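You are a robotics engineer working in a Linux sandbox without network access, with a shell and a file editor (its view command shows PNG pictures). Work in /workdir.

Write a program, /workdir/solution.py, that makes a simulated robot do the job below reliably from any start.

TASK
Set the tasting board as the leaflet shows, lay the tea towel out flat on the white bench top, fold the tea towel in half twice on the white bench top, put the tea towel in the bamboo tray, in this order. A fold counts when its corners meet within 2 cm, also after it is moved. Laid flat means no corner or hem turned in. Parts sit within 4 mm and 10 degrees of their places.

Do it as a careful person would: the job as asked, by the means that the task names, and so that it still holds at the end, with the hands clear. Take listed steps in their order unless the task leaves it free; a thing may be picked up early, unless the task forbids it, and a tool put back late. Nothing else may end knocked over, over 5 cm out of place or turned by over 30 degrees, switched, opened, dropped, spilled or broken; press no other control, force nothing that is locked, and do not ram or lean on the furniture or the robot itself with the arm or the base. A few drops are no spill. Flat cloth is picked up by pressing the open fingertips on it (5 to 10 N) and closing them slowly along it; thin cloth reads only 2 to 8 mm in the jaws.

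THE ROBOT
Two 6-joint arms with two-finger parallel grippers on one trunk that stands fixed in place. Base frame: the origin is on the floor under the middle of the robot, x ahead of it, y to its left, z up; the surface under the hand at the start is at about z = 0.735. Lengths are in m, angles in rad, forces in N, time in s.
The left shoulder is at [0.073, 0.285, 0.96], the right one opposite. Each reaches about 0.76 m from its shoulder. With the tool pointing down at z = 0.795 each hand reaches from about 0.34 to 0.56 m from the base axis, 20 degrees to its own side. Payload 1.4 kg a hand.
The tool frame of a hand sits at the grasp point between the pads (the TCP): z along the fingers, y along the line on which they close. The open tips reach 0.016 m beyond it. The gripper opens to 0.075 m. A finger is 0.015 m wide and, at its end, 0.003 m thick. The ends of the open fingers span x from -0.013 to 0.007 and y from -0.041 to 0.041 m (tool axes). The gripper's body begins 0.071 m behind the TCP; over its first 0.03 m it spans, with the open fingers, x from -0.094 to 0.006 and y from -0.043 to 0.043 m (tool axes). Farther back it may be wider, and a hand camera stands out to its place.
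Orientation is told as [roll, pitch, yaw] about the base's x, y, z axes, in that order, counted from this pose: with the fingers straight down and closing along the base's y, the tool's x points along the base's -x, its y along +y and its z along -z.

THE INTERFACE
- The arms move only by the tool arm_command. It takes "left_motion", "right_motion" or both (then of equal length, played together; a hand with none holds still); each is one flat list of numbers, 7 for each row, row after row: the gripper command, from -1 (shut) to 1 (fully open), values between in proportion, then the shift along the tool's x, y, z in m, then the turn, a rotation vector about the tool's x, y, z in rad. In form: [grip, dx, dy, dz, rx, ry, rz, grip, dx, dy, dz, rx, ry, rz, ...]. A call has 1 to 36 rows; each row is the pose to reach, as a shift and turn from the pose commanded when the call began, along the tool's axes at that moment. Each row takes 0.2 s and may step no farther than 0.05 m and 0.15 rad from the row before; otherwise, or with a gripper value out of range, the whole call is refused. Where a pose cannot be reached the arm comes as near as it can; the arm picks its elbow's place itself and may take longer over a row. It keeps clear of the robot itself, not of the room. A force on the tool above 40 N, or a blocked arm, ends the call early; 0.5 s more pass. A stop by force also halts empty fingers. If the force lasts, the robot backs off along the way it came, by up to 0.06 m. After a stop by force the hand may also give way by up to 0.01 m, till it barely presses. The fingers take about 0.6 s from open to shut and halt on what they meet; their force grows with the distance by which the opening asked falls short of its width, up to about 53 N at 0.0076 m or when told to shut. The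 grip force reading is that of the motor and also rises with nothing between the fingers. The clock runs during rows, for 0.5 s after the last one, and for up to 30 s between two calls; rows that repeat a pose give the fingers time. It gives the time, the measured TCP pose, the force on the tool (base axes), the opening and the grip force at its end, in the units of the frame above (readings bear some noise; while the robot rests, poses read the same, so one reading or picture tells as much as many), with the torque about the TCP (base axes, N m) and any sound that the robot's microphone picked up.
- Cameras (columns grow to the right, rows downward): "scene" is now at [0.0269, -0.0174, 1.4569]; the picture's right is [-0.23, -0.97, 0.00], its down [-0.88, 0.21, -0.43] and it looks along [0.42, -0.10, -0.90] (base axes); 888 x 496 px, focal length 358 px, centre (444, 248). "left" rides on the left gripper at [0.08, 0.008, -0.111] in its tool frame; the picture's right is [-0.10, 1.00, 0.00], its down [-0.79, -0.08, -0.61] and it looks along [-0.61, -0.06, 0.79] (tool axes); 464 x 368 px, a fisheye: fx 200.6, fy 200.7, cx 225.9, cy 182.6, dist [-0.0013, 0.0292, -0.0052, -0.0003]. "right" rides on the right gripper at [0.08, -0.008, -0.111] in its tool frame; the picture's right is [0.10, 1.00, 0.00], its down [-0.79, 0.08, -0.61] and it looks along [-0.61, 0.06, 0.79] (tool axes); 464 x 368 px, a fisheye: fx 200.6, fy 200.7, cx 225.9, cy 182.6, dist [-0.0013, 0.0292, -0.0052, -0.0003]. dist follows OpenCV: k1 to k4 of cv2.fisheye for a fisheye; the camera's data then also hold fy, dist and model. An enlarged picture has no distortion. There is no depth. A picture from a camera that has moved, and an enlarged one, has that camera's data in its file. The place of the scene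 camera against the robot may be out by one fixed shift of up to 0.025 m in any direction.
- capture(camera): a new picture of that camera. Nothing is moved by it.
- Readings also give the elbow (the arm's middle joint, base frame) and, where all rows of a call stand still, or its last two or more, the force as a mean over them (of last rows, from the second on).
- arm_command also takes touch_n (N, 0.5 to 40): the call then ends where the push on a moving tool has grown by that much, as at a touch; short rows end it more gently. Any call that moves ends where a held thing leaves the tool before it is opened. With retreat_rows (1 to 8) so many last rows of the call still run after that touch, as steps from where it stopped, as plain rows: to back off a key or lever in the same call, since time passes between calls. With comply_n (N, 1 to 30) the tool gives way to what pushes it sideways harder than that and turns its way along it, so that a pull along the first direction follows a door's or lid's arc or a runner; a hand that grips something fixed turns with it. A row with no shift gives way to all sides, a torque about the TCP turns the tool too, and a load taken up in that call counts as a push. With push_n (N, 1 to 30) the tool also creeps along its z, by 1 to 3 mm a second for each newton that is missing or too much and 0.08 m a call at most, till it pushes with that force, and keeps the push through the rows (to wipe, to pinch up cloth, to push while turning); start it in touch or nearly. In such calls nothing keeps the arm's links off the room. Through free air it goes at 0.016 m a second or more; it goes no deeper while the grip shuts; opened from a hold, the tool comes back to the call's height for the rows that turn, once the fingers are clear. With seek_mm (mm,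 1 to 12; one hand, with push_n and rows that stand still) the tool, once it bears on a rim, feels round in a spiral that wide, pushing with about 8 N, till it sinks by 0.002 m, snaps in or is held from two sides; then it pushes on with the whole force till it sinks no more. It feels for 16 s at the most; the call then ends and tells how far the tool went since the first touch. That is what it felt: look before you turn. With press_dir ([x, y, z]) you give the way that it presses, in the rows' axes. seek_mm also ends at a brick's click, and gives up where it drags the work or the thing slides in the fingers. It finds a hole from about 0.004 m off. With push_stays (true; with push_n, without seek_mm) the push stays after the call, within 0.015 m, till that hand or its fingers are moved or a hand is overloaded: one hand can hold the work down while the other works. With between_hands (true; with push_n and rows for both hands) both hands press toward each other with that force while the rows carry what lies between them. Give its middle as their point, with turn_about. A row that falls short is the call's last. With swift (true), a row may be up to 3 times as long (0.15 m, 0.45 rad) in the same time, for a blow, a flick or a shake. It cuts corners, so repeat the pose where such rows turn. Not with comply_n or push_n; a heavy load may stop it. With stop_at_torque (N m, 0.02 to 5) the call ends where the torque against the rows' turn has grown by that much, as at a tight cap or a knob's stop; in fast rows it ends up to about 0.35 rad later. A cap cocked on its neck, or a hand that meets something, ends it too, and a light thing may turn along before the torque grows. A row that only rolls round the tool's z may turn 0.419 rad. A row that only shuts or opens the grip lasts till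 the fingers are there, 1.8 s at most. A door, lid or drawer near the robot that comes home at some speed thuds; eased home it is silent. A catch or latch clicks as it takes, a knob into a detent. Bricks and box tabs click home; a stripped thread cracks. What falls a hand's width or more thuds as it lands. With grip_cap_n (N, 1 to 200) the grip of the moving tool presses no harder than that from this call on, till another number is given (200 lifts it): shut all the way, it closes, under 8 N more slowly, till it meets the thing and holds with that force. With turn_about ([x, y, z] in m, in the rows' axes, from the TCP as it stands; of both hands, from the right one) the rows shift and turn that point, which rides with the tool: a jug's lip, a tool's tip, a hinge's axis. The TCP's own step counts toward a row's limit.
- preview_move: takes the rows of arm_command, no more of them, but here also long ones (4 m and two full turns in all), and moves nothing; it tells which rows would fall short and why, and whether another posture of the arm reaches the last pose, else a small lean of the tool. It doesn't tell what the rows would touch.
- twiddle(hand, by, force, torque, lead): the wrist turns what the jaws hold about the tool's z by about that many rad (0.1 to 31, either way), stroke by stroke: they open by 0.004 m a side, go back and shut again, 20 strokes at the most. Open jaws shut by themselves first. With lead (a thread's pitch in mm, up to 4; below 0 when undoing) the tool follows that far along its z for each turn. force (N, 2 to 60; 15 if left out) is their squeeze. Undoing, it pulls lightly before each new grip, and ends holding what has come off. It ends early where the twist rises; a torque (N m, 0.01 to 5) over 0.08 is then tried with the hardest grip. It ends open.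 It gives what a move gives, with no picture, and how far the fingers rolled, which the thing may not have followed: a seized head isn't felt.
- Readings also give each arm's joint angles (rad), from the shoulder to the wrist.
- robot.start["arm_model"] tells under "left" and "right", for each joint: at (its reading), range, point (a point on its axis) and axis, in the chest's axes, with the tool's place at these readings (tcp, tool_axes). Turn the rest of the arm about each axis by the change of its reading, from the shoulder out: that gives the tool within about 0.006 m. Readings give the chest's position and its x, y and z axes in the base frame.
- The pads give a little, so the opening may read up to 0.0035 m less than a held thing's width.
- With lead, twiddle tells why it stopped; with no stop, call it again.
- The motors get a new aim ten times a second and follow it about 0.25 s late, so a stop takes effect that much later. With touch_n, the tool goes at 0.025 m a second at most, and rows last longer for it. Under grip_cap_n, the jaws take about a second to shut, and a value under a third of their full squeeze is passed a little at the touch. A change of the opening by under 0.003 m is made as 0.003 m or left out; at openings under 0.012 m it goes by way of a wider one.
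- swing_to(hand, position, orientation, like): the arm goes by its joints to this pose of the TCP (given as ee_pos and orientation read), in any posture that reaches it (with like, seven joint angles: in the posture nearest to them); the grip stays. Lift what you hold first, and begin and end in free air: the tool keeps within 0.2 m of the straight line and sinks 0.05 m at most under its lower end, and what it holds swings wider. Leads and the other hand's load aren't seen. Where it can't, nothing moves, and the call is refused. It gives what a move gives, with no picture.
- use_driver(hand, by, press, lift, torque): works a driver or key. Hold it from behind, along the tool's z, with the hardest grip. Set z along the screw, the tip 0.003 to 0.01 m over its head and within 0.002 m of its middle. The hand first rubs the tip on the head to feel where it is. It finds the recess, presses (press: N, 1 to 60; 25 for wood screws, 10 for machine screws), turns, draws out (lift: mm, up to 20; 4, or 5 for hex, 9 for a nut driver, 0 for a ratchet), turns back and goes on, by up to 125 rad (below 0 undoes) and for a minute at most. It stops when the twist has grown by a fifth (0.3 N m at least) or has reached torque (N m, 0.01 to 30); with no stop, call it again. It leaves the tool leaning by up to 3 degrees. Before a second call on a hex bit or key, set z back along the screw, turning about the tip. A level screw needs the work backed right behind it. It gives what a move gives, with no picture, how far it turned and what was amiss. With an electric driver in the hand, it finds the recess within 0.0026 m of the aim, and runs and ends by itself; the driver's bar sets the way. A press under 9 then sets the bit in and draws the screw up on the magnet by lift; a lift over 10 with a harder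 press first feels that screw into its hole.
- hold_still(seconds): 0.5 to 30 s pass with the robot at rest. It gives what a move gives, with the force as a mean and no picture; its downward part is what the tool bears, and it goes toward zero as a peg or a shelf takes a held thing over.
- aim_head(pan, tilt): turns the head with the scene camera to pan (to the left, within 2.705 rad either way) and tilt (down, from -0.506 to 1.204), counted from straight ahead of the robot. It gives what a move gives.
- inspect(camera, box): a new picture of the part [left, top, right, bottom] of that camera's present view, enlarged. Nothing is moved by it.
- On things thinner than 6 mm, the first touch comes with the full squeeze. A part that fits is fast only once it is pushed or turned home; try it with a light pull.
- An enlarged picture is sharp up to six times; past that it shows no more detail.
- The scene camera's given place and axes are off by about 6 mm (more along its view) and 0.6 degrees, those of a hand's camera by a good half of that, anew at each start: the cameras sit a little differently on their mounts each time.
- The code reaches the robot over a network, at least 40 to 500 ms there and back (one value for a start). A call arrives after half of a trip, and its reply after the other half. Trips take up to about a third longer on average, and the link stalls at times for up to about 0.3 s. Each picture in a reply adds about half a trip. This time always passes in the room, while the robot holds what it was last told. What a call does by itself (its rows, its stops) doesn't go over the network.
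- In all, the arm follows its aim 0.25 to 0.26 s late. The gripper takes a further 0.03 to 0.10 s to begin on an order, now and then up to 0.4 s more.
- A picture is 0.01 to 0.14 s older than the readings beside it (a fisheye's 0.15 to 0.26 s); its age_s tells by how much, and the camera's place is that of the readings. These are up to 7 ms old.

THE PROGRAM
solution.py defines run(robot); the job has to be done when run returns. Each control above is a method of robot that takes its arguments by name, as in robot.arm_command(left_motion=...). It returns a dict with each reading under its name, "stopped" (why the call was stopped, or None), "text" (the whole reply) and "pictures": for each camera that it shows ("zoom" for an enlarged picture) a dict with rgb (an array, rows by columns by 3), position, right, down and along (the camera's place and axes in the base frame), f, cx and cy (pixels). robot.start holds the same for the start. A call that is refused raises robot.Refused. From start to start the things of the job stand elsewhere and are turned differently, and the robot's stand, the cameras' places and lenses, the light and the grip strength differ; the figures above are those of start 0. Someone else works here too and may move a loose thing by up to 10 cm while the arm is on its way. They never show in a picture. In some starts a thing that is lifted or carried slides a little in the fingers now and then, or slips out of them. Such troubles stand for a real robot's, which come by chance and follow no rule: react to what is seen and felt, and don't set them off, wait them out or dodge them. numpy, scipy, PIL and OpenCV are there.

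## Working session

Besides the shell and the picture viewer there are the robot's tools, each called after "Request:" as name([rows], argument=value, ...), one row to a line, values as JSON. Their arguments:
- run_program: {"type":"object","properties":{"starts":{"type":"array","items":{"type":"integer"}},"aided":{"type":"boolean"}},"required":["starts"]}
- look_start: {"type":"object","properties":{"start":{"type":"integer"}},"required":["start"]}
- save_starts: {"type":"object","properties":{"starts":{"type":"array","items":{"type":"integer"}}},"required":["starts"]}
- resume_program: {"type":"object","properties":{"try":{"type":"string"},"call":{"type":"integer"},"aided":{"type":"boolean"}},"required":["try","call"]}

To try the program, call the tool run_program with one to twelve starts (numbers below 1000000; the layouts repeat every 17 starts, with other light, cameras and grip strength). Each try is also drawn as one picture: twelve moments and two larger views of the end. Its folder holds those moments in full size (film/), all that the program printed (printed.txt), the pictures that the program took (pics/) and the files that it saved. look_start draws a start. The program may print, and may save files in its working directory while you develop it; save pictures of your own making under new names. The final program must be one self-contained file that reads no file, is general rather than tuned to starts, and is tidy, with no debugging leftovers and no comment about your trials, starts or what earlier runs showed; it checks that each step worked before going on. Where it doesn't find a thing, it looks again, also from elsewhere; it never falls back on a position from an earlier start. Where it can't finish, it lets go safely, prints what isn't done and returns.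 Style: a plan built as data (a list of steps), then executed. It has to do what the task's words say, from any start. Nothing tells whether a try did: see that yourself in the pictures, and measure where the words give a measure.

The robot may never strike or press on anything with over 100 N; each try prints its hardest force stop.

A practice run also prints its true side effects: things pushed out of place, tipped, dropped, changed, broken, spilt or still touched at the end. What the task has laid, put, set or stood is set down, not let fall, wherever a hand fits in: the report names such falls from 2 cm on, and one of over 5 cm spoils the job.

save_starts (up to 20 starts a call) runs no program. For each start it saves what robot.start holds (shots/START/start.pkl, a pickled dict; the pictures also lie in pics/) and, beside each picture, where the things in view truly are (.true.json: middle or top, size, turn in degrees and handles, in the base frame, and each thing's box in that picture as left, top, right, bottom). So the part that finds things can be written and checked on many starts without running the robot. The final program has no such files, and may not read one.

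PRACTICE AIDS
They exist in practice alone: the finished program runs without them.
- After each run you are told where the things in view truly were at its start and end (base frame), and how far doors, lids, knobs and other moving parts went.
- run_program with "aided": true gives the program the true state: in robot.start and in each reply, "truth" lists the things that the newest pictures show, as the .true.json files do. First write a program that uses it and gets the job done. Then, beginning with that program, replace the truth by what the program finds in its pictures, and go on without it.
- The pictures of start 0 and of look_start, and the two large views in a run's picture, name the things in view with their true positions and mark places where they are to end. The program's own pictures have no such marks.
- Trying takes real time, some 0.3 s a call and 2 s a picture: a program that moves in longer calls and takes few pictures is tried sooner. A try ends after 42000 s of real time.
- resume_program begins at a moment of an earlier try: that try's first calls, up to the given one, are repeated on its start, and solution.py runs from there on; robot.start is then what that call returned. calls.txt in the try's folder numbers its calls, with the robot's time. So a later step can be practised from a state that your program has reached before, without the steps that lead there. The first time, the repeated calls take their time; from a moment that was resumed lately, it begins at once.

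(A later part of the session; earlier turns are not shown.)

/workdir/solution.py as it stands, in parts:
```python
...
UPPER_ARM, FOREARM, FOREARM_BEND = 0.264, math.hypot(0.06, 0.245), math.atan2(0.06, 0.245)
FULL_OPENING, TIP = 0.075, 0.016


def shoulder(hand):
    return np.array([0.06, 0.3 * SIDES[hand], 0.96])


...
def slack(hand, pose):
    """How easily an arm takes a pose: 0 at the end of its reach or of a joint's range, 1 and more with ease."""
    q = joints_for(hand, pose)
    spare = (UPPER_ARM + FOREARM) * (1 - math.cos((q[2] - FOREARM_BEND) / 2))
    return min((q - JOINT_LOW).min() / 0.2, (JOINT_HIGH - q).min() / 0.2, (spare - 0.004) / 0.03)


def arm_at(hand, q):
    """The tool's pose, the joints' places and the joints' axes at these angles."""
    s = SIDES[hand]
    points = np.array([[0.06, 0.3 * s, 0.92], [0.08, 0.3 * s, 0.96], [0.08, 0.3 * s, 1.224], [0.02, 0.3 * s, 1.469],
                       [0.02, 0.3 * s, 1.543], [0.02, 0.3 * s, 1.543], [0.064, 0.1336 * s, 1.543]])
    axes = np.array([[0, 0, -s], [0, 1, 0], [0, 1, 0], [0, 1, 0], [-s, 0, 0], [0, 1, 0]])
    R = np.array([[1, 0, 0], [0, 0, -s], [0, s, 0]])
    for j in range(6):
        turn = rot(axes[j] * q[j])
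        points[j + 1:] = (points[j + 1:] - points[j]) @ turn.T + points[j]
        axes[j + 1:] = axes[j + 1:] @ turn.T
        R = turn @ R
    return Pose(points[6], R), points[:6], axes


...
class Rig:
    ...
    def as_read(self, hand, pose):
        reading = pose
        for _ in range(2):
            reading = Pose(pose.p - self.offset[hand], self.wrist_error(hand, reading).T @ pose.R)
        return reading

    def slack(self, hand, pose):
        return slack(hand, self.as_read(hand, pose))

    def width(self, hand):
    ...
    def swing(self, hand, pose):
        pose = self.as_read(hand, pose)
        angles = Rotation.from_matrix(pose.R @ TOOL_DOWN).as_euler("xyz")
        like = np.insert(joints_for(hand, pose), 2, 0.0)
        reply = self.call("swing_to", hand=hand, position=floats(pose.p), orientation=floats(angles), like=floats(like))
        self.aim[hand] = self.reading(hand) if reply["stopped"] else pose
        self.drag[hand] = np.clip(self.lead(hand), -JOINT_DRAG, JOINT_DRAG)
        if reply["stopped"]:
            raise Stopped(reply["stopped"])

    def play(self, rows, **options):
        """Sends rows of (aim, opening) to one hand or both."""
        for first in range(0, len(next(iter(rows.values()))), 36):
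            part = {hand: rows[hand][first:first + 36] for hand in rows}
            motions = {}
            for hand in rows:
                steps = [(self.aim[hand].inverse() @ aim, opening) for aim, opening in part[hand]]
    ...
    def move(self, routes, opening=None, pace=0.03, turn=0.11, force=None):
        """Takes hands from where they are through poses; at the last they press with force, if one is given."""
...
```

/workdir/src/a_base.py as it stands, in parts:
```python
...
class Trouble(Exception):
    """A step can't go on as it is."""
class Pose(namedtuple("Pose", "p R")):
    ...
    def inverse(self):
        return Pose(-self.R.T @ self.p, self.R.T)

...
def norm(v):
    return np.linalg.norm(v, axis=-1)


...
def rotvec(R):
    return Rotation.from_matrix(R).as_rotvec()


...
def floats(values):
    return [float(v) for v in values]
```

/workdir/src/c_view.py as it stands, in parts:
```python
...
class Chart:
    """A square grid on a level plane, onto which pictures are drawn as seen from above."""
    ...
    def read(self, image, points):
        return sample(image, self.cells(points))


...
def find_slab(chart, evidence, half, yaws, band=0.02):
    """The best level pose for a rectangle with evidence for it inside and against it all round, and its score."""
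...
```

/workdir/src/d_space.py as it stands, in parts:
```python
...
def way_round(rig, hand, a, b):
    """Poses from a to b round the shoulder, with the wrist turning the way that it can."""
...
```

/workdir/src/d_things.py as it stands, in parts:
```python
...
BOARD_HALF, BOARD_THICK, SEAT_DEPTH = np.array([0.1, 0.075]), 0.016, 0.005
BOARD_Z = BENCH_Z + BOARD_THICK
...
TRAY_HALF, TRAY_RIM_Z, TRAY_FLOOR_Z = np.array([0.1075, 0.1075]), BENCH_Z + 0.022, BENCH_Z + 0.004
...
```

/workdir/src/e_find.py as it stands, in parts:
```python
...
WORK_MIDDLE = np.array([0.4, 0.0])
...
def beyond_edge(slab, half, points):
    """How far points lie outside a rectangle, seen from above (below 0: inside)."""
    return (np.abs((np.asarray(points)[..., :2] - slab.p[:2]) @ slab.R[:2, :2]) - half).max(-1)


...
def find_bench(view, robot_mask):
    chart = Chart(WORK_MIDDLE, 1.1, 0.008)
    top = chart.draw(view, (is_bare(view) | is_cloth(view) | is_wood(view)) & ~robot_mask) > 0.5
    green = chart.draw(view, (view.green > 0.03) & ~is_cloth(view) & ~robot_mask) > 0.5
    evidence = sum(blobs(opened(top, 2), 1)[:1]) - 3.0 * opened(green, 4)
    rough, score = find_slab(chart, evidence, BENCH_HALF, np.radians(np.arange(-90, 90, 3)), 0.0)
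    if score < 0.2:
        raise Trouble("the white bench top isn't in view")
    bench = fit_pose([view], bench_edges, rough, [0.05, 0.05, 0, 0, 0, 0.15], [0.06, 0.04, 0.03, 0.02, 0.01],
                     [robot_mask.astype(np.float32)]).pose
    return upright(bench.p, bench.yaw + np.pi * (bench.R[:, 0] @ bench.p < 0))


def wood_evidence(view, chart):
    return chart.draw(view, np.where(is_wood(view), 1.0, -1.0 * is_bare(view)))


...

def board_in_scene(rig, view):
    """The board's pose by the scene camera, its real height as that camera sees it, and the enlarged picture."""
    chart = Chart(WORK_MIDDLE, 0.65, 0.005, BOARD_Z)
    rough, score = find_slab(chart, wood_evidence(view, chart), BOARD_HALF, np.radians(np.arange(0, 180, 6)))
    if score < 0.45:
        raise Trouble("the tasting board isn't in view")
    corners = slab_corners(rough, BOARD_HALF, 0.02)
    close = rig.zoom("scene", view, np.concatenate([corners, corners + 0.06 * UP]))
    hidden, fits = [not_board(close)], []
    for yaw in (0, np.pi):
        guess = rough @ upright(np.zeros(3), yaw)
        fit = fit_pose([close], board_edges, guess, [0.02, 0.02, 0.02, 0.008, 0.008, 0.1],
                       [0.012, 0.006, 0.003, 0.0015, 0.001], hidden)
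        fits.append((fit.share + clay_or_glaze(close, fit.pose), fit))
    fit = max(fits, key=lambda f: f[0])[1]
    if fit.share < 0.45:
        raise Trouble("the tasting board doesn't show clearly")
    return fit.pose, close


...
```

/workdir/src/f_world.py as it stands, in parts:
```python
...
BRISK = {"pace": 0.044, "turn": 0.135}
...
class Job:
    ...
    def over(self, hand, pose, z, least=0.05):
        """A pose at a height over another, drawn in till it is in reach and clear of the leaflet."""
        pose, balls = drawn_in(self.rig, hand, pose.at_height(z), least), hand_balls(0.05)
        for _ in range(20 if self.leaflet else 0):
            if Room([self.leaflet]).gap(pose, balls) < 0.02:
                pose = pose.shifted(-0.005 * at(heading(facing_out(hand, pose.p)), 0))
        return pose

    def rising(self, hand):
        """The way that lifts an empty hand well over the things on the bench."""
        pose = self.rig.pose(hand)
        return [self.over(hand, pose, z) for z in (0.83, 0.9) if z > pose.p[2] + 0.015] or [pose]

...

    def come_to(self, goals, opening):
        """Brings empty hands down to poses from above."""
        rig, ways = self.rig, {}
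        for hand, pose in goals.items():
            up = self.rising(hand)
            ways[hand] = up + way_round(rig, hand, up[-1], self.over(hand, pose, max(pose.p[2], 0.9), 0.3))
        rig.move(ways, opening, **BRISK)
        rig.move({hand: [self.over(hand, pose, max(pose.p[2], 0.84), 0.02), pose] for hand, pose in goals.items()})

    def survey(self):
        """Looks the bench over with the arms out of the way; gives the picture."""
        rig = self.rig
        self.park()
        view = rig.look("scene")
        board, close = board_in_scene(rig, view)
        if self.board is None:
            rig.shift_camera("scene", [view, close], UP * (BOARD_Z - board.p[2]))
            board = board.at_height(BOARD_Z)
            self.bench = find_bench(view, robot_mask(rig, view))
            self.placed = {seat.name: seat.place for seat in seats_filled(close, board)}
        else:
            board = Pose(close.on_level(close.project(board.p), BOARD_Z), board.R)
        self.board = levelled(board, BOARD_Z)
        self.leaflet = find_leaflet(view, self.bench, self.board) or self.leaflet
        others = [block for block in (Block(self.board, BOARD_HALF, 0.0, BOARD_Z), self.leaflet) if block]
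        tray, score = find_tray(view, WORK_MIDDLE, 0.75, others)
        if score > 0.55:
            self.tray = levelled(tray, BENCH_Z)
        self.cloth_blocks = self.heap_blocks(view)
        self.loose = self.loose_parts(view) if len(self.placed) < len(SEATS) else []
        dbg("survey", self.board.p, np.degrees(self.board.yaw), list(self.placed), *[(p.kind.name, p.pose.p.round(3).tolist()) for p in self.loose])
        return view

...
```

```bash
cd /workdir; cat src/g_tea.py; grep -n "STEP put the cup 1" -A22 runs/011_start39/dbg.txt | cut -c1-170
```

```text
# ---------------------------------------------------------------- setting the board

Grasp = namedtuple("Grasp", "ease hand lean take put")  # take, put: the tool's yaw at both ends
LEANS = (0.0, 0.12, 0.25, 0.38, 0.5, 0.62)
YAWS = np.radians(np.arange(0, 360, 10))
PART_GRIP = 20.0


def holding(kind, place, yaw, lean):
    """The tool's pose when it holds a part that stands in this place."""
    R = tool_axes(yaw, lean)
    return Pose(place.p + UP * kind.held_at - R[:, 2] * (TIP - kind.sunk), R)


def open_for(kind, taking):
    return min(kind.width + (0.024 if taking else 0.012), FULL_OPENING)


def ease_table(job, hand, kind, place, taking, without=None):
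    """How well a hand can hold a part in a place, for each lean and each yaw from the part's own."""
    room, cloth = Room(job.blocks(without)), Room(b for b in job.cloth_blocks if norm(b.pose.p - place.p) < 0.12)
    balls = hand_balls(open_for(kind, taking))
    sight = np.array([[0.08 * share, 0, -0.111 * share, 0.0] for share in (0.25, 0.4, 0.55, 0.7)])
    cone, body = sight + np.outer([0.022, 0.018, 0.014, 0.009], [0, 0, 0, 1]), Room(ROBOT_BLOCKS)
    table = np.full((len(LEANS), len(YAWS)), -9.0)
    for (i, lean), (j, turn) in itertools.product(enumerate(LEANS), enumerate(YAWS)):
        askew = abs(math.sin(turn)) if kind is POT else 0.0
        tool = holding(kind, place, place.yaw + turn, lean)
        reach = min(job.rig.slack(hand, tool), job.rig.slack(hand, tool.shifted(0.045 * UP)) + 0.15) / 0.7
        if askew > 0.58 or reach < 0:
            continue
        clear = min(room.gap(tool, balls) / 0.013, room.gap(tool, sight) / 0.01 + 0.5,
                    body.gap(tool.shifted(0.05 * UP), cone) / 0.02 + 0.6)
        cost = 0.5 * lean ** 2 + 0.15 * lean + 0.3 * askew ** 2 + 0.03 * abs(wrap(place.yaw + turn - facing_out(hand, tool.p)))
        cost += 12 * min(max(0.006 - cloth.gap(tool, balls), 0), 0.03)
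        cost += sum(0.3 for who, tried in job.failed
                    if who == hand and norm(tried.p - tool.p) < 0.03 and norm(rotvec(tried.R.T @ tool.R)) < 0.3)
        if clear > 0.1:
            table[i, j] = min(reach, clear, 1.0) - cost
    return table


def best_grasp(hand, kind, start, takes, goal, puts):
    """The best way for one hand to move a part, from the ease tables at both ends."""
    pairs = np.minimum(takes[:, :, None], puts[:, None, :]) + 0.3 * (takes[:, :, None] + puts[:, None, :])
    if kind is POT:
        pairs = np.where(np.eye(len(YAWS), dtype=bool), pairs, -99.0)
    i, j, k = np.unravel_index(pairs.argmax(), pairs.shape)
    return Grasp(min(takes[i, j], puts[i, k]), hand, LEANS[i], start.yaw + YAWS[j], goal.yaw + YAWS[k])


def free_spots(job, kind, without=None):
    """Places on the bare bench with room for a part and the fingers."""
    room = Room(job.blocks(without) + job.cloth_blocks)
    grid = lifted(list(itertools.product(np.arange(0.24, 0.6, 0.04), np.arange(-0.6, 0.61, 0.04))), BENCH_Z)
    need = 0.075 if kind is POT else 0.055
    return [p for p, free in zip(grid, room.distance(grid)) if free > need and job.in_open(p, 0.06)]


def plan_move(job, part, goal):
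    """A grasp that takes a part to its goal, or to a stop on the bench from where another grasp does."""
    kind = part.kind
    takes = {hand: ease_table(job, hand, kind, part.pose, True, part) for hand in SIDES}
    puts = {hand: ease_table(job, hand, kind, goal, False, part) for hand in SIDES}
    direct = max(best_grasp(hand, kind, part.pose, takes[hand], goal, puts[hand]) for hand in SIDES)
    best = (direct.ease + 0.15, direct, None)
    if direct.ease < 0.25:
        spots = sorted(free_spots(job, kind, part), key=lambda p: sum(
            min(abs(norm(p[:2] - shoulder(hand)[:2]) - 0.38) + 0.1 * (ease.max() < 0.3) * 9 for hand, ease in end.items())
            for end in (takes, puts)) + 0.1 * norm(p - part.pose.p))
        for spot, yaw in itertools.product(spots[:6], np.arange(8) * np.pi / 4 if kind is POT else [0.0]):
            stop = upright(spot, yaw)
            there = {hand: ease_table(job, hand, kind, stop, True, part) for hand in SIDES}
            first = max(best_grasp(hand, kind, part.pose, takes[hand], stop, there[hand]) for hand in SIDES)
            second = max(best_grasp(hand, kind, stop, there[hand], goal, puts[hand]) for hand in SIDES)
            best = max(best, (min(first.ease, second.ease), first, stop), key=lambda option: option[0])
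    if best[1].ease < -2:
        raise Trouble(f"no hand can move the {kind.name}")
    return best[1:]


def fit_in_hand_view(job, hand, view, kind, edges, guess, *slacks):
    """A part's pose in an enlarged picture by a hand's camera; a later (shift, tilt) counts if it fits clearly better."""
    reach = (0.06 if kind is POT else 0.035) + 1.5 * slacks[-1][0]
    close = job.rig.zoom(hand, view, guess(UP * kind.height * 0.6) + reach * np.concatenate([np.eye(3), -np.eye(3)]))
    fits = [fit_part(edges, close, guess, shift, tilt, job.finger_mask(hand, close)) for shift, tilt in slacks]
    fit = max(enumerate(fits), key=lambda each: each[1].share - 0.1 * each[0])[1]
    dbg("shares", *[each.share for each in fits])
    if fit.share < 0.45:
        raise Trouble(f"the hand's camera doesn't show the {kind.name} clearly")
    if kind is POT:
        return spout_turn(close, fit.pose, np.arange(-0.6, 0.61, 0.1)), close
    return fit.pose, close


def sight_part(job, hand, part, far):
    """Sets a hand right by a standing part as its camera sees it."""
    view, kind, guess = job.hand_view(hand), part.kind, part.pose
    if far:
        if hand not in job.sighted:
            with contextlib.suppress(Trouble):
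                job.sight_board(hand, view, job.on_board())
        lift = guess.p[2] - BENCH_Z
        view.pose = view.pose.shifted(-UP * lift)
        spots = spots_of(kind, view, guess.p, 0.1)
        view.pose = view.pose.shifted(UP * lift)
        spot = min(spots, key=lambda s: norm(s - guess.p[:2]), default=guess.p[:2])
        if norm(spot - guess.p[:2]) < 0.045:
            guess = Pose(at(spot, guess.p[2]), guess.R)
    seen, close = fit_in_hand_view(job, hand, view, kind, kind.edges, guess, (0.01, 0.04) if far else (0.004, 0.015))
    dbg("part seen", (seen.p - part.pose.p) * 1e3, np.degrees(rotvec(seen.R @ part.pose.R.T)))
    if norm(seen.p[:2] - part.pose.p[:2]) > 0.04 or abs(wrap(seen.yaw - part.pose.yaw)) > 0.3:
        raise Trouble(f"the {kind.name} isn't where it was")
    job.rig.register(hand, [view, close], Pose(seen.p, turn_between(UP, seen.R[:, 2])), upright(part.pose.p))


def take(job, part, grasp):
    rig, hand, kind = job.rig, grasp.hand, part.kind
    tool = holding(kind, part.pose, grasp.take, grasp.lean)
    job.failed.append((hand, tool))
    job.come_to({hand: drawn_in(rig, hand, tool.shifted(UP * (0.06 if kind is POT else 0.05)))}, open_for(kind, True))
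    sight_part(job, hand, part, True)
    above = tool.shifted(UP * (kind.height - kind.held_at + kind.sunk + 0.008))
    rig.move({hand: [drawn_in(rig, hand, above, 0.0)]}, pace=0.015)
    sight_part(job, hand, part, False)
    rig.move({hand: [above.toward(tool, 0.3), tool]}, pace=0.008)
    for _ in range(3):
        sight_part(job, hand, part, False)
        if norm(rig.pose(hand).p - tool.p) < 0.0022:
            break
        rig.settle(hand, tool)
    dbg("at grasp", tool.inverse()(rig.pose(hand).p) * 1e3)
    rig.grip([hand], kind.width + 0.005)
    rig.grip([hand], 0.0, grip_cap_n=PART_GRIP)
    rig.grip([hand], 0.0, rows=3)
    dbg("width", rig.width(hand), rig.state[hand + "_finger_force"])
    if abs(rig.width(hand) - kind.width) > 0.005:
        raise Trouble(f"the fingers missed the {kind.name}")
    standing = part.pose if kind is POT else upright(part.pose.p, grasp.take)
    job.held[hand] = Part(kind, rig.pose(hand).inverse() @ standing)
    job.loose = [other for other in job.loose if other is not part]
    job.failed.pop()


def sight_held(job, hand, view, edges):
    """Finds how the part sits in the fingers; gives its pose in the room."""
    rig, (kind, held) = job.rig, job.held[hand]
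    if rig.width(hand) < kind.width - 0.008:
        raise Trouble(f"the {kind.name} has slipped out")
    seen, _ = fit_in_hand_view(job, hand, view, kind, edges, rig.pose(hand) @ held, (0.0015, 0.015), (0.006, 0.12))
    job.held[hand] = Part(kind, rig.pose(hand).inverse() @ seen)
    dbg("held", (job.held[hand].pose.p - held.p) * 1e3, np.degrees(rotvec(job.held[hand].pose.R @ held.R.T)))
    return seen


def tool_for(job, hand, place):
    """The tool's pose that has the held part in this place."""
    return place @ job.held[hand].pose.inverse()


def carry(job, hand, place):
    """Takes the held part low over the other things to a place."""
    rig, (kind, held) = job.rig, job.held[hand]
    body = np.concatenate([kind.body[::8], POT_LIMBS[:, :3]]) if kind is POT else kind.body[::8]
    balls = np.concatenate([hand_balls(kind.width), np.insert(held(body), 3, 0.002, axis=1)])
    tool = tool_for(job, hand, place)
    way = way_over(rig, hand, tool.at_height(max(tool.p[2], rig.pose(hand).p[2] + 0.015)), balls,
                   Room(job.blocks() + job.cloth_blocks))
    rig.move({hand: way[:1]}, pace=0.015)
    rig.move({hand: way[1:]})


def let_go(job, hand):
    rig, kind = job.rig, job.held.pop(hand).kind
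    rig.grip([hand], open_for(kind, False), rows=2)
    rig.move({hand: [drawn_in(rig, hand, rig.pose(hand).shifted(0.028 * UP), 0.0)]}, pace=0.012)


def stand_on_bench(job, hand, place):
    rig = job.rig
    carry(job, hand, place.shifted(0.02 * UP))
    with contextlib.suppress(Trouble):
        sight_held(job, hand, job.hand_view(hand), job.held[hand].kind.edges)
    rig.move({hand: [tool_for(job, hand, place.shifted(0.012 * UP))]}, pace=0.015)
    for depth in (0.006, 0.012, 0.018):
        tool = tool_for(job, hand, place.shifted(-depth * UP))
        rig.move({hand: [tool]}, pace=0.004)
        if rig.pose(hand).p[2] > tool.p[2] + 0.004:
            break
    let_go(job, hand)


def seat_pose(job, seat):
    """Where a part belongs now; the lid goes by the pot as it stands."""
    if seat.kind is LID:
        return job.board @ upright(at(job.placed["teapot"].p, seat.place.p[2]))
    return job.board @ seat.place


def misfit(seen, place):
    """A part's distance from its place, its height over it and its tilt."""
    return norm((seen.p - place.p)[:2]), seen.p[2] - place.p[2], math.acos(min(seen.R[2, 2], 1.0))


def yaw_for_seat(job, grasp, seat):
    """The best yaw of the tool for putting the held part in its seat."""
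    place = seat_pose(job, seat)
    eases = ease_table(job, grasp.hand, seat.kind, place, False)[LEANS.index(grasp.lean)]
    if seat.kind is POT:
        turn = tool_yaw(tool_for(job, grasp.hand, place)) - place.yaw
        eases = np.where(np.abs(wrap(YAWS - turn)) < YAWS[1], eases, -9)
    if eases.max() < -2:
        raise Trouble("the board has been moved out of this grasp's reach")
    return place.yaw + YAWS[eases.argmax()]


def set_in_seat(job, grasp, seat):
    """Lowers the held part into its seat by eye."""
    rig, hand, kind, yaw = job.rig, grasp.hand, seat.kind, grasp.put

    def goal(height):
        place = seat_pose(job, seat)
        return upright(place.p + height * UP, place.yaw if kind is POT else yaw)

    def tool_over(height):
        """The tool's pose for the part at this height, as upright as the arm can have it."""
        now = rig.pose(hand) @ job.held[hand].pose
        tools = [tool_for(job, hand, Pose(goal(height).p, now.toward(goal(height), share).R)) for share in (1, 0.5, 0)]
        return next((tool for tool in tools if rig.slack(hand, tool) > 0.02), tools[-1])

    carry(job, hand, goal(kind.drop + 0.02))
    sunk = False
    for attempt in range(16):
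        view = job.hand_view(hand)
        if not sunk or kind is CUP:
            sight_held(job, hand, view, kind.seated_edges if kind is LID else kind.edges)
        if job.sight_board(hand, view, job.on_board() + [Part(kind, rig.pose(hand) @ job.held[hand].pose)]):
            yaw = yaw_for_seat(job, grasp, seat)
            carry(job, hand, goal(kind.drop + 0.02))
            continue
        seen = rig.pose(hand) @ job.held[hand].pose
        off, height, tilt = misfit(seen, goal(0))
        dbg("seat", sunk, (seen.p - goal(0).p) * 1e3, np.degrees(tilt), np.degrees(wrap(seen.yaw - goal(0).yaw)))
        if height < 0.0018 and off < 0.003:
            return
        sunk = not sunk and height < kind.drop + 0.007 and off < kind.play * (1 + attempt / 16)
        if sunk:
            rig.settle(hand, rig.pose(hand).shifted(-(height + 0.002) * UP), sink=True)
        else:
            rig.settle(hand, tool_over(kind.drop + (0.004 if attempt else 0.006)))
    raise Trouble(f"the {kind.name} doesn't go into its place")


def place_part(job, seat):
    """Puts a loose part of the right kind in a seat and checks how it sits."""
    if seat.name in job.placed:
        return
    for _ in range(3):
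        job.survey()
        goal = seat_pose(job, seat)
        parts = [part for part in job.loose if part.kind is seat.kind]
        if not parts:
            raise Trouble(f"no loose {seat.kind.name} is in view")
        part = min(parts, key=lambda p: norm(p.pose.p - goal.p))
        grasp, stop = plan_move(job, part, goal)
        dbg("grasp", seat.name, *grasp, stop and stop.p)
        take(job, part, grasp)
        if stop is None:
            break
        stand_on_bench(job, grasp.hand, stop if seat.kind is POT else upright(stop.p, grasp.put))
    else:
        raise Trouble(f"the {seat.kind.name} can't be brought to its place")
    hand = grasp.hand
    set_in_seat(job, grasp, seat)
    guess = job.rig.pose(hand) @ job.held[hand].pose
    let_go(job, hand)
    view = job.hand_view(hand)
    job.sight_board(hand, view, job.on_board() + [Part(seat.kind, guess)])
    seen, _ = fit_in_hand_view(job, hand, view, seat.kind, seat.kind.seated_edges, guess, (0.0015, 0.015), (0.005, 0.1))
    off, height, tilt = misfit(seen, job.board @ seat.place)
    turn = abs(wrap(seen.yaw - job.board.yaw)) if seat.kind is POT else 0.0
    dbg("PLACED", seat.name, (job.board.inverse()(seen.p) - seat.place.p) * 1e3, np.degrees(tilt), np.degrees(turn))
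    if off > 0.0033 or height > 0.0025 or tilt > 0.1 or turn > 0.12:
        raise Trouble(f"the {seat.kind.name} doesn't sit right")
    job.placed[seat.name] = job.board.inverse() @ levelled(seen, (job.board @ seat.place).p[2])
78: 119  102.4 STEP put the cup 1 in its place
79- 126  107.6 not a cup [0.448 0.69 ] 0.0
80- 127  107.6 not a cup [0.506 0.69 ] 0.0
81- 127  107.6 survey [ 0.456 -0.215  0.751] -92.449 ['teapot', 'lid'] ('cup', [0.212, -0.135, 0.735]) ('cup', [0.229, -0.298, 0.735]) ('cup', [0.38, -0.412, 0.735])
82- 127  107.6 grasp cup 1 0.9961 right 0.0 0.6982 0.4809 None
83- 129  115.6 PRINT put the cup 1 in its place: right hand out of reach, approached as far as the arm can: row 4 (row 4: the arm would meet the robot's body; short by 0.
84- 138  122.9 not a cup [0.448 0.69 ] 0.1042
85- 139  122.9 not a cup [0.506 0.69 ] 0.0
86- 139  122.9 survey [ 0.456 -0.215  0.751] -92.4517 ['teapot', 'lid'] ('cup', [0.212, -0.135, 0.735]) ('cup', [0.229, -0.298, 0.735]) ('cup', [0.38, -0.412, 0.735])
87- 139  122.9 grasp cup 1 0.9543 right 0.0 5.5851 0.4808 None
88- 144  130.8 shares 1.0
89- 144  130.8 part seen [-4.885  7.002  0.729] [ 0.58  -0.133  0.   ]
90- 145  131.7 PRINT put the cup 1 in its place: right hand out of reach, approached as far as the arm can: row 1 (row 1: the arm would meet the robot's body; short by 0.
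91- 154  138.0 not a cup [0.448 0.69 ] 0.0
92- 155  138.0 not a cup [0.506 0.69 ] 0.0
93- 155  138.0 survey [ 0.456 -0.215  0.751] -92.4524 ['teapot', 'lid'] ('cup', [0.212, -0.135, 0.735]) ('cup', [0.229, -0.298, 0.735]) ('cup', [0.38, -0.412, 0.735])
94- 155  138.0 grasp cup 1 0.6961 right 0.0 0.6982 0.4808 None
95- 157  145.7 PRINT put the cup 1 in its place: right hand out of reach, approached as far as the arm can: row 2 (row 2: the arm would meet the robot's body; short by 0.
```

```bash
cd /workdir; python3 - <<'E'
s=open('src/b_arm.py').read()
s=s.replace('''FULL_OPENING, TIP = 0.075, 0.016
''','''FULL_OPENING, TIP = 0.075, 0.016
# Balls (x, y, z, radius) in the tool's axes that the robot keeps off its own body.
HULL = np.array([[0.083, 0, -0.135, 0.019], [-0.011, 0.039, -0.045, 0.03], [-0.011, -0.039, -0.045, 0.03],
                 [-0.07, 0.017, -0.079, 0.05], [-0.07, -0.017, -0.079, 0.05], [-0.044, 0, -0.168, 0.059]])
''')
s=s.replace('''def arm_at(hand, q):''','''def body_gap(hand, pose):
    """How far a hand is from where the robot would stop it short of its base or the arm's mount."""
    points = pose(HULL[:, :3])
    outside = np.abs(points - [0, 0, 0.5]) - [0.16, 0.43, 0.372]
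    base = norm(np.maximum(outside, 0)) + np.minimum(outside.max(-1), 0)
    mount = np.hypot(norm((points - shoulder(hand))[:, :2]), np.maximum(points[:, 2] - 1.0, 0)) - 0.059
    return (np.minimum(base, mount) - HULL[:, 3]).min()


def arm_at(hand, q):''')
s=s.replace('''        return slack(hand, self.as_read(hand, pose))
''','''        pose = self.as_read(hand, pose)
        return min(slack(hand, pose), (body_gap(hand, pose) - 0.012) / 0.015)

    def can_go(self, routes):
        """Whether the robot would take the hands through these poses together."""
        legs, motions = max(map(len, routes.values())), {}
        for hand, way in routes.items():
            poses = [way[min(leg, len(way) - 1)] for leg in np.unique(np.linspace(0, legs - 1, 36).round().astype(int))]
            steps = [self.aim[hand].inverse() @ self.as_read(hand, pose) for pose in poses]
            motions[hand + "_motion"] = floats(v for step in steps for v in (0.0, *step.p, *rotvec(step.R)))
        try:
            return "fall short" not in self.robot.preview_move(**motions)["text"]
        except self.robot.Refused:
            return True
''')
open('src/b_arm.py','w').write(s)

s=open('src/e_find.py').read()
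s=s.replace('''def board_in_scene(rig, view):
    """The board's pose by the scene camera, its real height as that camera sees it, and the enlarged picture."""
    chart = Chart(WORK_MIDDLE, 0.65, 0.005, BOARD_Z)
    rough, score = find_slab(chart, wood_evidence(view, chart), BOARD_HALF, np.radians(np.arange(0, 180, 6)))
''','''def board_in_scene(rig, view, tray):
    """The board's pose by the scene camera, its real height as that camera sees it, and the enlarged picture."""
    chart = Chart(WORK_MIDDLE, 0.65, 0.005, BOARD_Z)
    evidence = wood_evidence(view, chart)
    if tray:
        evidence[beyond_edge(tray, TRAY_HALF, chart.points) < 0.02] = -1
    rough, score = find_slab(chart, evidence, BOARD_HALF, np.radians(np.arange(0, 180, 6)))
''').replace("if score < 0.45:\n        raise Trouble(\"the tasting board isn't","if score < 0.2:\n        raise Trouble(\"the tasting board isn't")
open('src/e_find.py','w').write(s)
s=open('src/f_world.py').read()
s=s.replace("board_in_scene(rig, view)","board_in_scene(rig, view, self.tray)")
s=s.replace('''    def come_to(self, goals, opening):
        """Brings empty hands down to poses from above."""
        rig, ways = self.rig, {}
        for hand, pose in goals.items():
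            up = self.rising(hand)
            ways[hand] = up + way_round(rig, hand, up[-1], self.over(hand, pose, max(pose.p[2], 0.9), 0.3))
        rig.move(ways, opening, **BRISK)
        rig.move(''','''    def way_to(self, hand, pose):
        """The way of an empty hand to well over a pose."""
        up = self.rising(hand)
        return up + way_round(self.rig, hand, up[-1], self.over(hand, pose, max(pose.p[2], 0.9), 0.3))

    def come_to(self, goals, opening):
        """Brings empty hands down to poses from above."""
        rig = self.rig
        rig.move({hand: self.way_to(hand, pose) for hand, pose in goals.items()}, opening, **BRISK)
        rig.move(''')
open('src/f_world.py','w').write(s)
E
grep -n "def find_slab" -A32 src/c_view.py; grep -n "class Chart" -A36 src/c_view.py; grep -n "def fit_pose" -A50 src/c_view.py
```

```text
144:def find_slab(chart, evidence, half, yaws, band=0.02):
145-    """The best level pose for a rectangle with evidence for it inside and against it all round, and its score."""
146-    reach = int((norm(half) + band) / chart.cell) + 1
147-    steps = np.arange(-reach, reach + 1) * chart.cell
148-    grid = np.stack(np.meshgrid(steps, steps), -1)
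149-    found = []
150-    for yaw in yaws:
151-        beyond = (np.abs(grid @ rot(UP * yaw)[:2, :2]) - half).max(-1)
152-        inside, around = beyond <= 0, (beyond > 0) & (beyond <= band)
153-        weights = inside / inside.sum() - around / max(around.sum(), 1)
154-        score = cv2.filter2D(evidence.astype(np.float32), -1, weights, borderType=cv2.BORDER_CONSTANT)
155-        _, best, _, cell = cv2.minMaxLoc(score)
156-        found.append((upright(at(chart.place(cell), chart.z), yaw), best / 2))
157-    return max(found, key=lambda f: f[1])
158-
159-
160-def round_spots(chart, mask, inner, outer, least):
161-    """The places where a mask fills a circle of the inner radius and leaves a band beyond the outer one free."""
162-    reach = int(outer / chart.cell) + 5
163-    steps = np.arange(-reach, reach + 1) * chart.cell
164-    radius = np.hypot(*np.meshgrid(steps, steps))
165-    inside, around = radius <= inner, (radius >= outer) & (radius <= steps[-1])
166-    score = cv2.filter2D(mask.astype(np.float32), -1, inside / inside.sum() - around / around.sum())
167-    score = cv2.GaussianBlur(score, (0, 0), 0.003 / chart.cell)
168-    spots = []
169-    while score.max() > least and len(spots) < 30:
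170-        cell = cv2.minMaxLoc(score)[3]
171-        spots.append(chart.place(cell))
172-        cv2.circle(score, cell, int(1.5 * outer / chart.cell), 0, -1)
173-    return spots
174-
175-
176-# A stretch of a thing's edges, in its own axes: points, their tangents, directions from inside to
90:class Chart:
91-    """A square grid on a level plane, onto which pictures are drawn as seen from above."""
92-
93-    def __init__(self, middle, half, cell, z=BENCH_Z):
94-        self.cell, self.z = cell, z
95-        self.origin = np.asarray(middle[:2], float) - half
96-        steps = np.arange(int(2 * half / cell) + 1)
97-        self.shape = (len(steps), len(steps))
98-        self.points = lifted(self.place(np.stack(np.meshgrid(steps, steps), -1)), z)
99-
100-    def place(self, cells):
101-        return self.origin + self.cell * np.asarray(cells, float)
102-
103-    def cells(self, points):
104-        return (np.asarray(points, float)[..., :2] - self.origin) / self.cell
105-
106-    def draw(self, view, image):
107-        uv = view.project(self.points)
108-        values = sample(image, uv)
109-        values[~view.shows(uv, 0)] = 0
110-        return values
111-
112-    def read(self, image, points):
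113-        return sample(image, self.cells(points))
114-
115-
116-def blobs(mask, least):
117-    """The connected parts of a mask with at least so many cells, the largest first."""
118-    count, labels, stats, _ = cv2.connectedComponentsWithStats(mask.astype(np.uint8), connectivity=4)
119-    order = sorted(range(1, count), key=lambda k: -stats[k, 4])
120-    return [labels == k for k in order if stats[k, 4] >= least]
121-
122-
123-def outline(mask):
124-    contours = cv2.findContours(mask.astype(np.uint8), cv2.RETR_EXTERNAL, cv2.CHAIN_APPROX_NONE)[0]
125-    return max(contours, key=cv2.contourArea)[:, 0].astype(float)
126-
233:def fit_pose(views, edges_of, guess, slack, reaches, hidden=None, near=0.0005):
234-    """Moves a thing's pose till its edges lie on those in the pictures.
235-
236-    slack: how far the guess may be out (shift along, then turn about the base's axes).
237-    reaches: how far to look for the edges in each round. share: the part of them that came near."""
238-    slack = np.maximum(np.asarray(slack, float), 1e-7)
239-    hidden = hidden or [None] * len(views)
240-    x, share = np.zeros(6), 0.0
241-
242-    def moved(x):
243-        return Pose(guess.p + x[:3], rot(x[3:]) @ guess.R)
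244-
245-    for reach in reaches:
246-        pose = moved(x)
247-        found = [(view, *find_edge(view, pose, edge, reach, mask))
248-                 for view, mask in zip(views, hidden) for edge in edges_of(pose.inverse()(view.pose.p), reach)]
249-        if sum(len(f[1]) for f in found) < 10:
250-            return Fit(pose, 0.0)
251-
252-        def misses(x):
253-            pose = moved(x)
254-            return np.concatenate([np.sum((view.project(pose(points)) - pixels) * normals, 1)
255-                                   * norm(pose(points) - view.pose.p) / view.focal[0]
256-                                   for view, points, normals, pixels, _ in found])
257-
258-        noise = max(0.00012, reach / 12)
259-        for width in (4, 2, 1, 1):
260-            miss = misses(x)
261-            slope = np.stack([(misses(x + 1e-5 * e) - miss) / 1e-5 for e in np.eye(6)], 1)
262-            weight = 0.2 / (1 + (miss / (2 * width * noise)) ** 2) ** 2 / noise ** 2
263-            x = x - np.linalg.solve(slope.T @ (slope * weight[:, None]) + np.diag(slack ** -2),
264-                                    slope.T @ (weight * miss) + x / slack ** 2)
265-        close = max(near, 0.7 * norm(guess.p - views[0].pose.p) / views[0].focal[0])
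266-        share = np.sum(np.abs(misses(x)) < close) / max(sum(f[4] for f in found), 20)
267-    return Fit(moved(x), min(share, 1.0))
```

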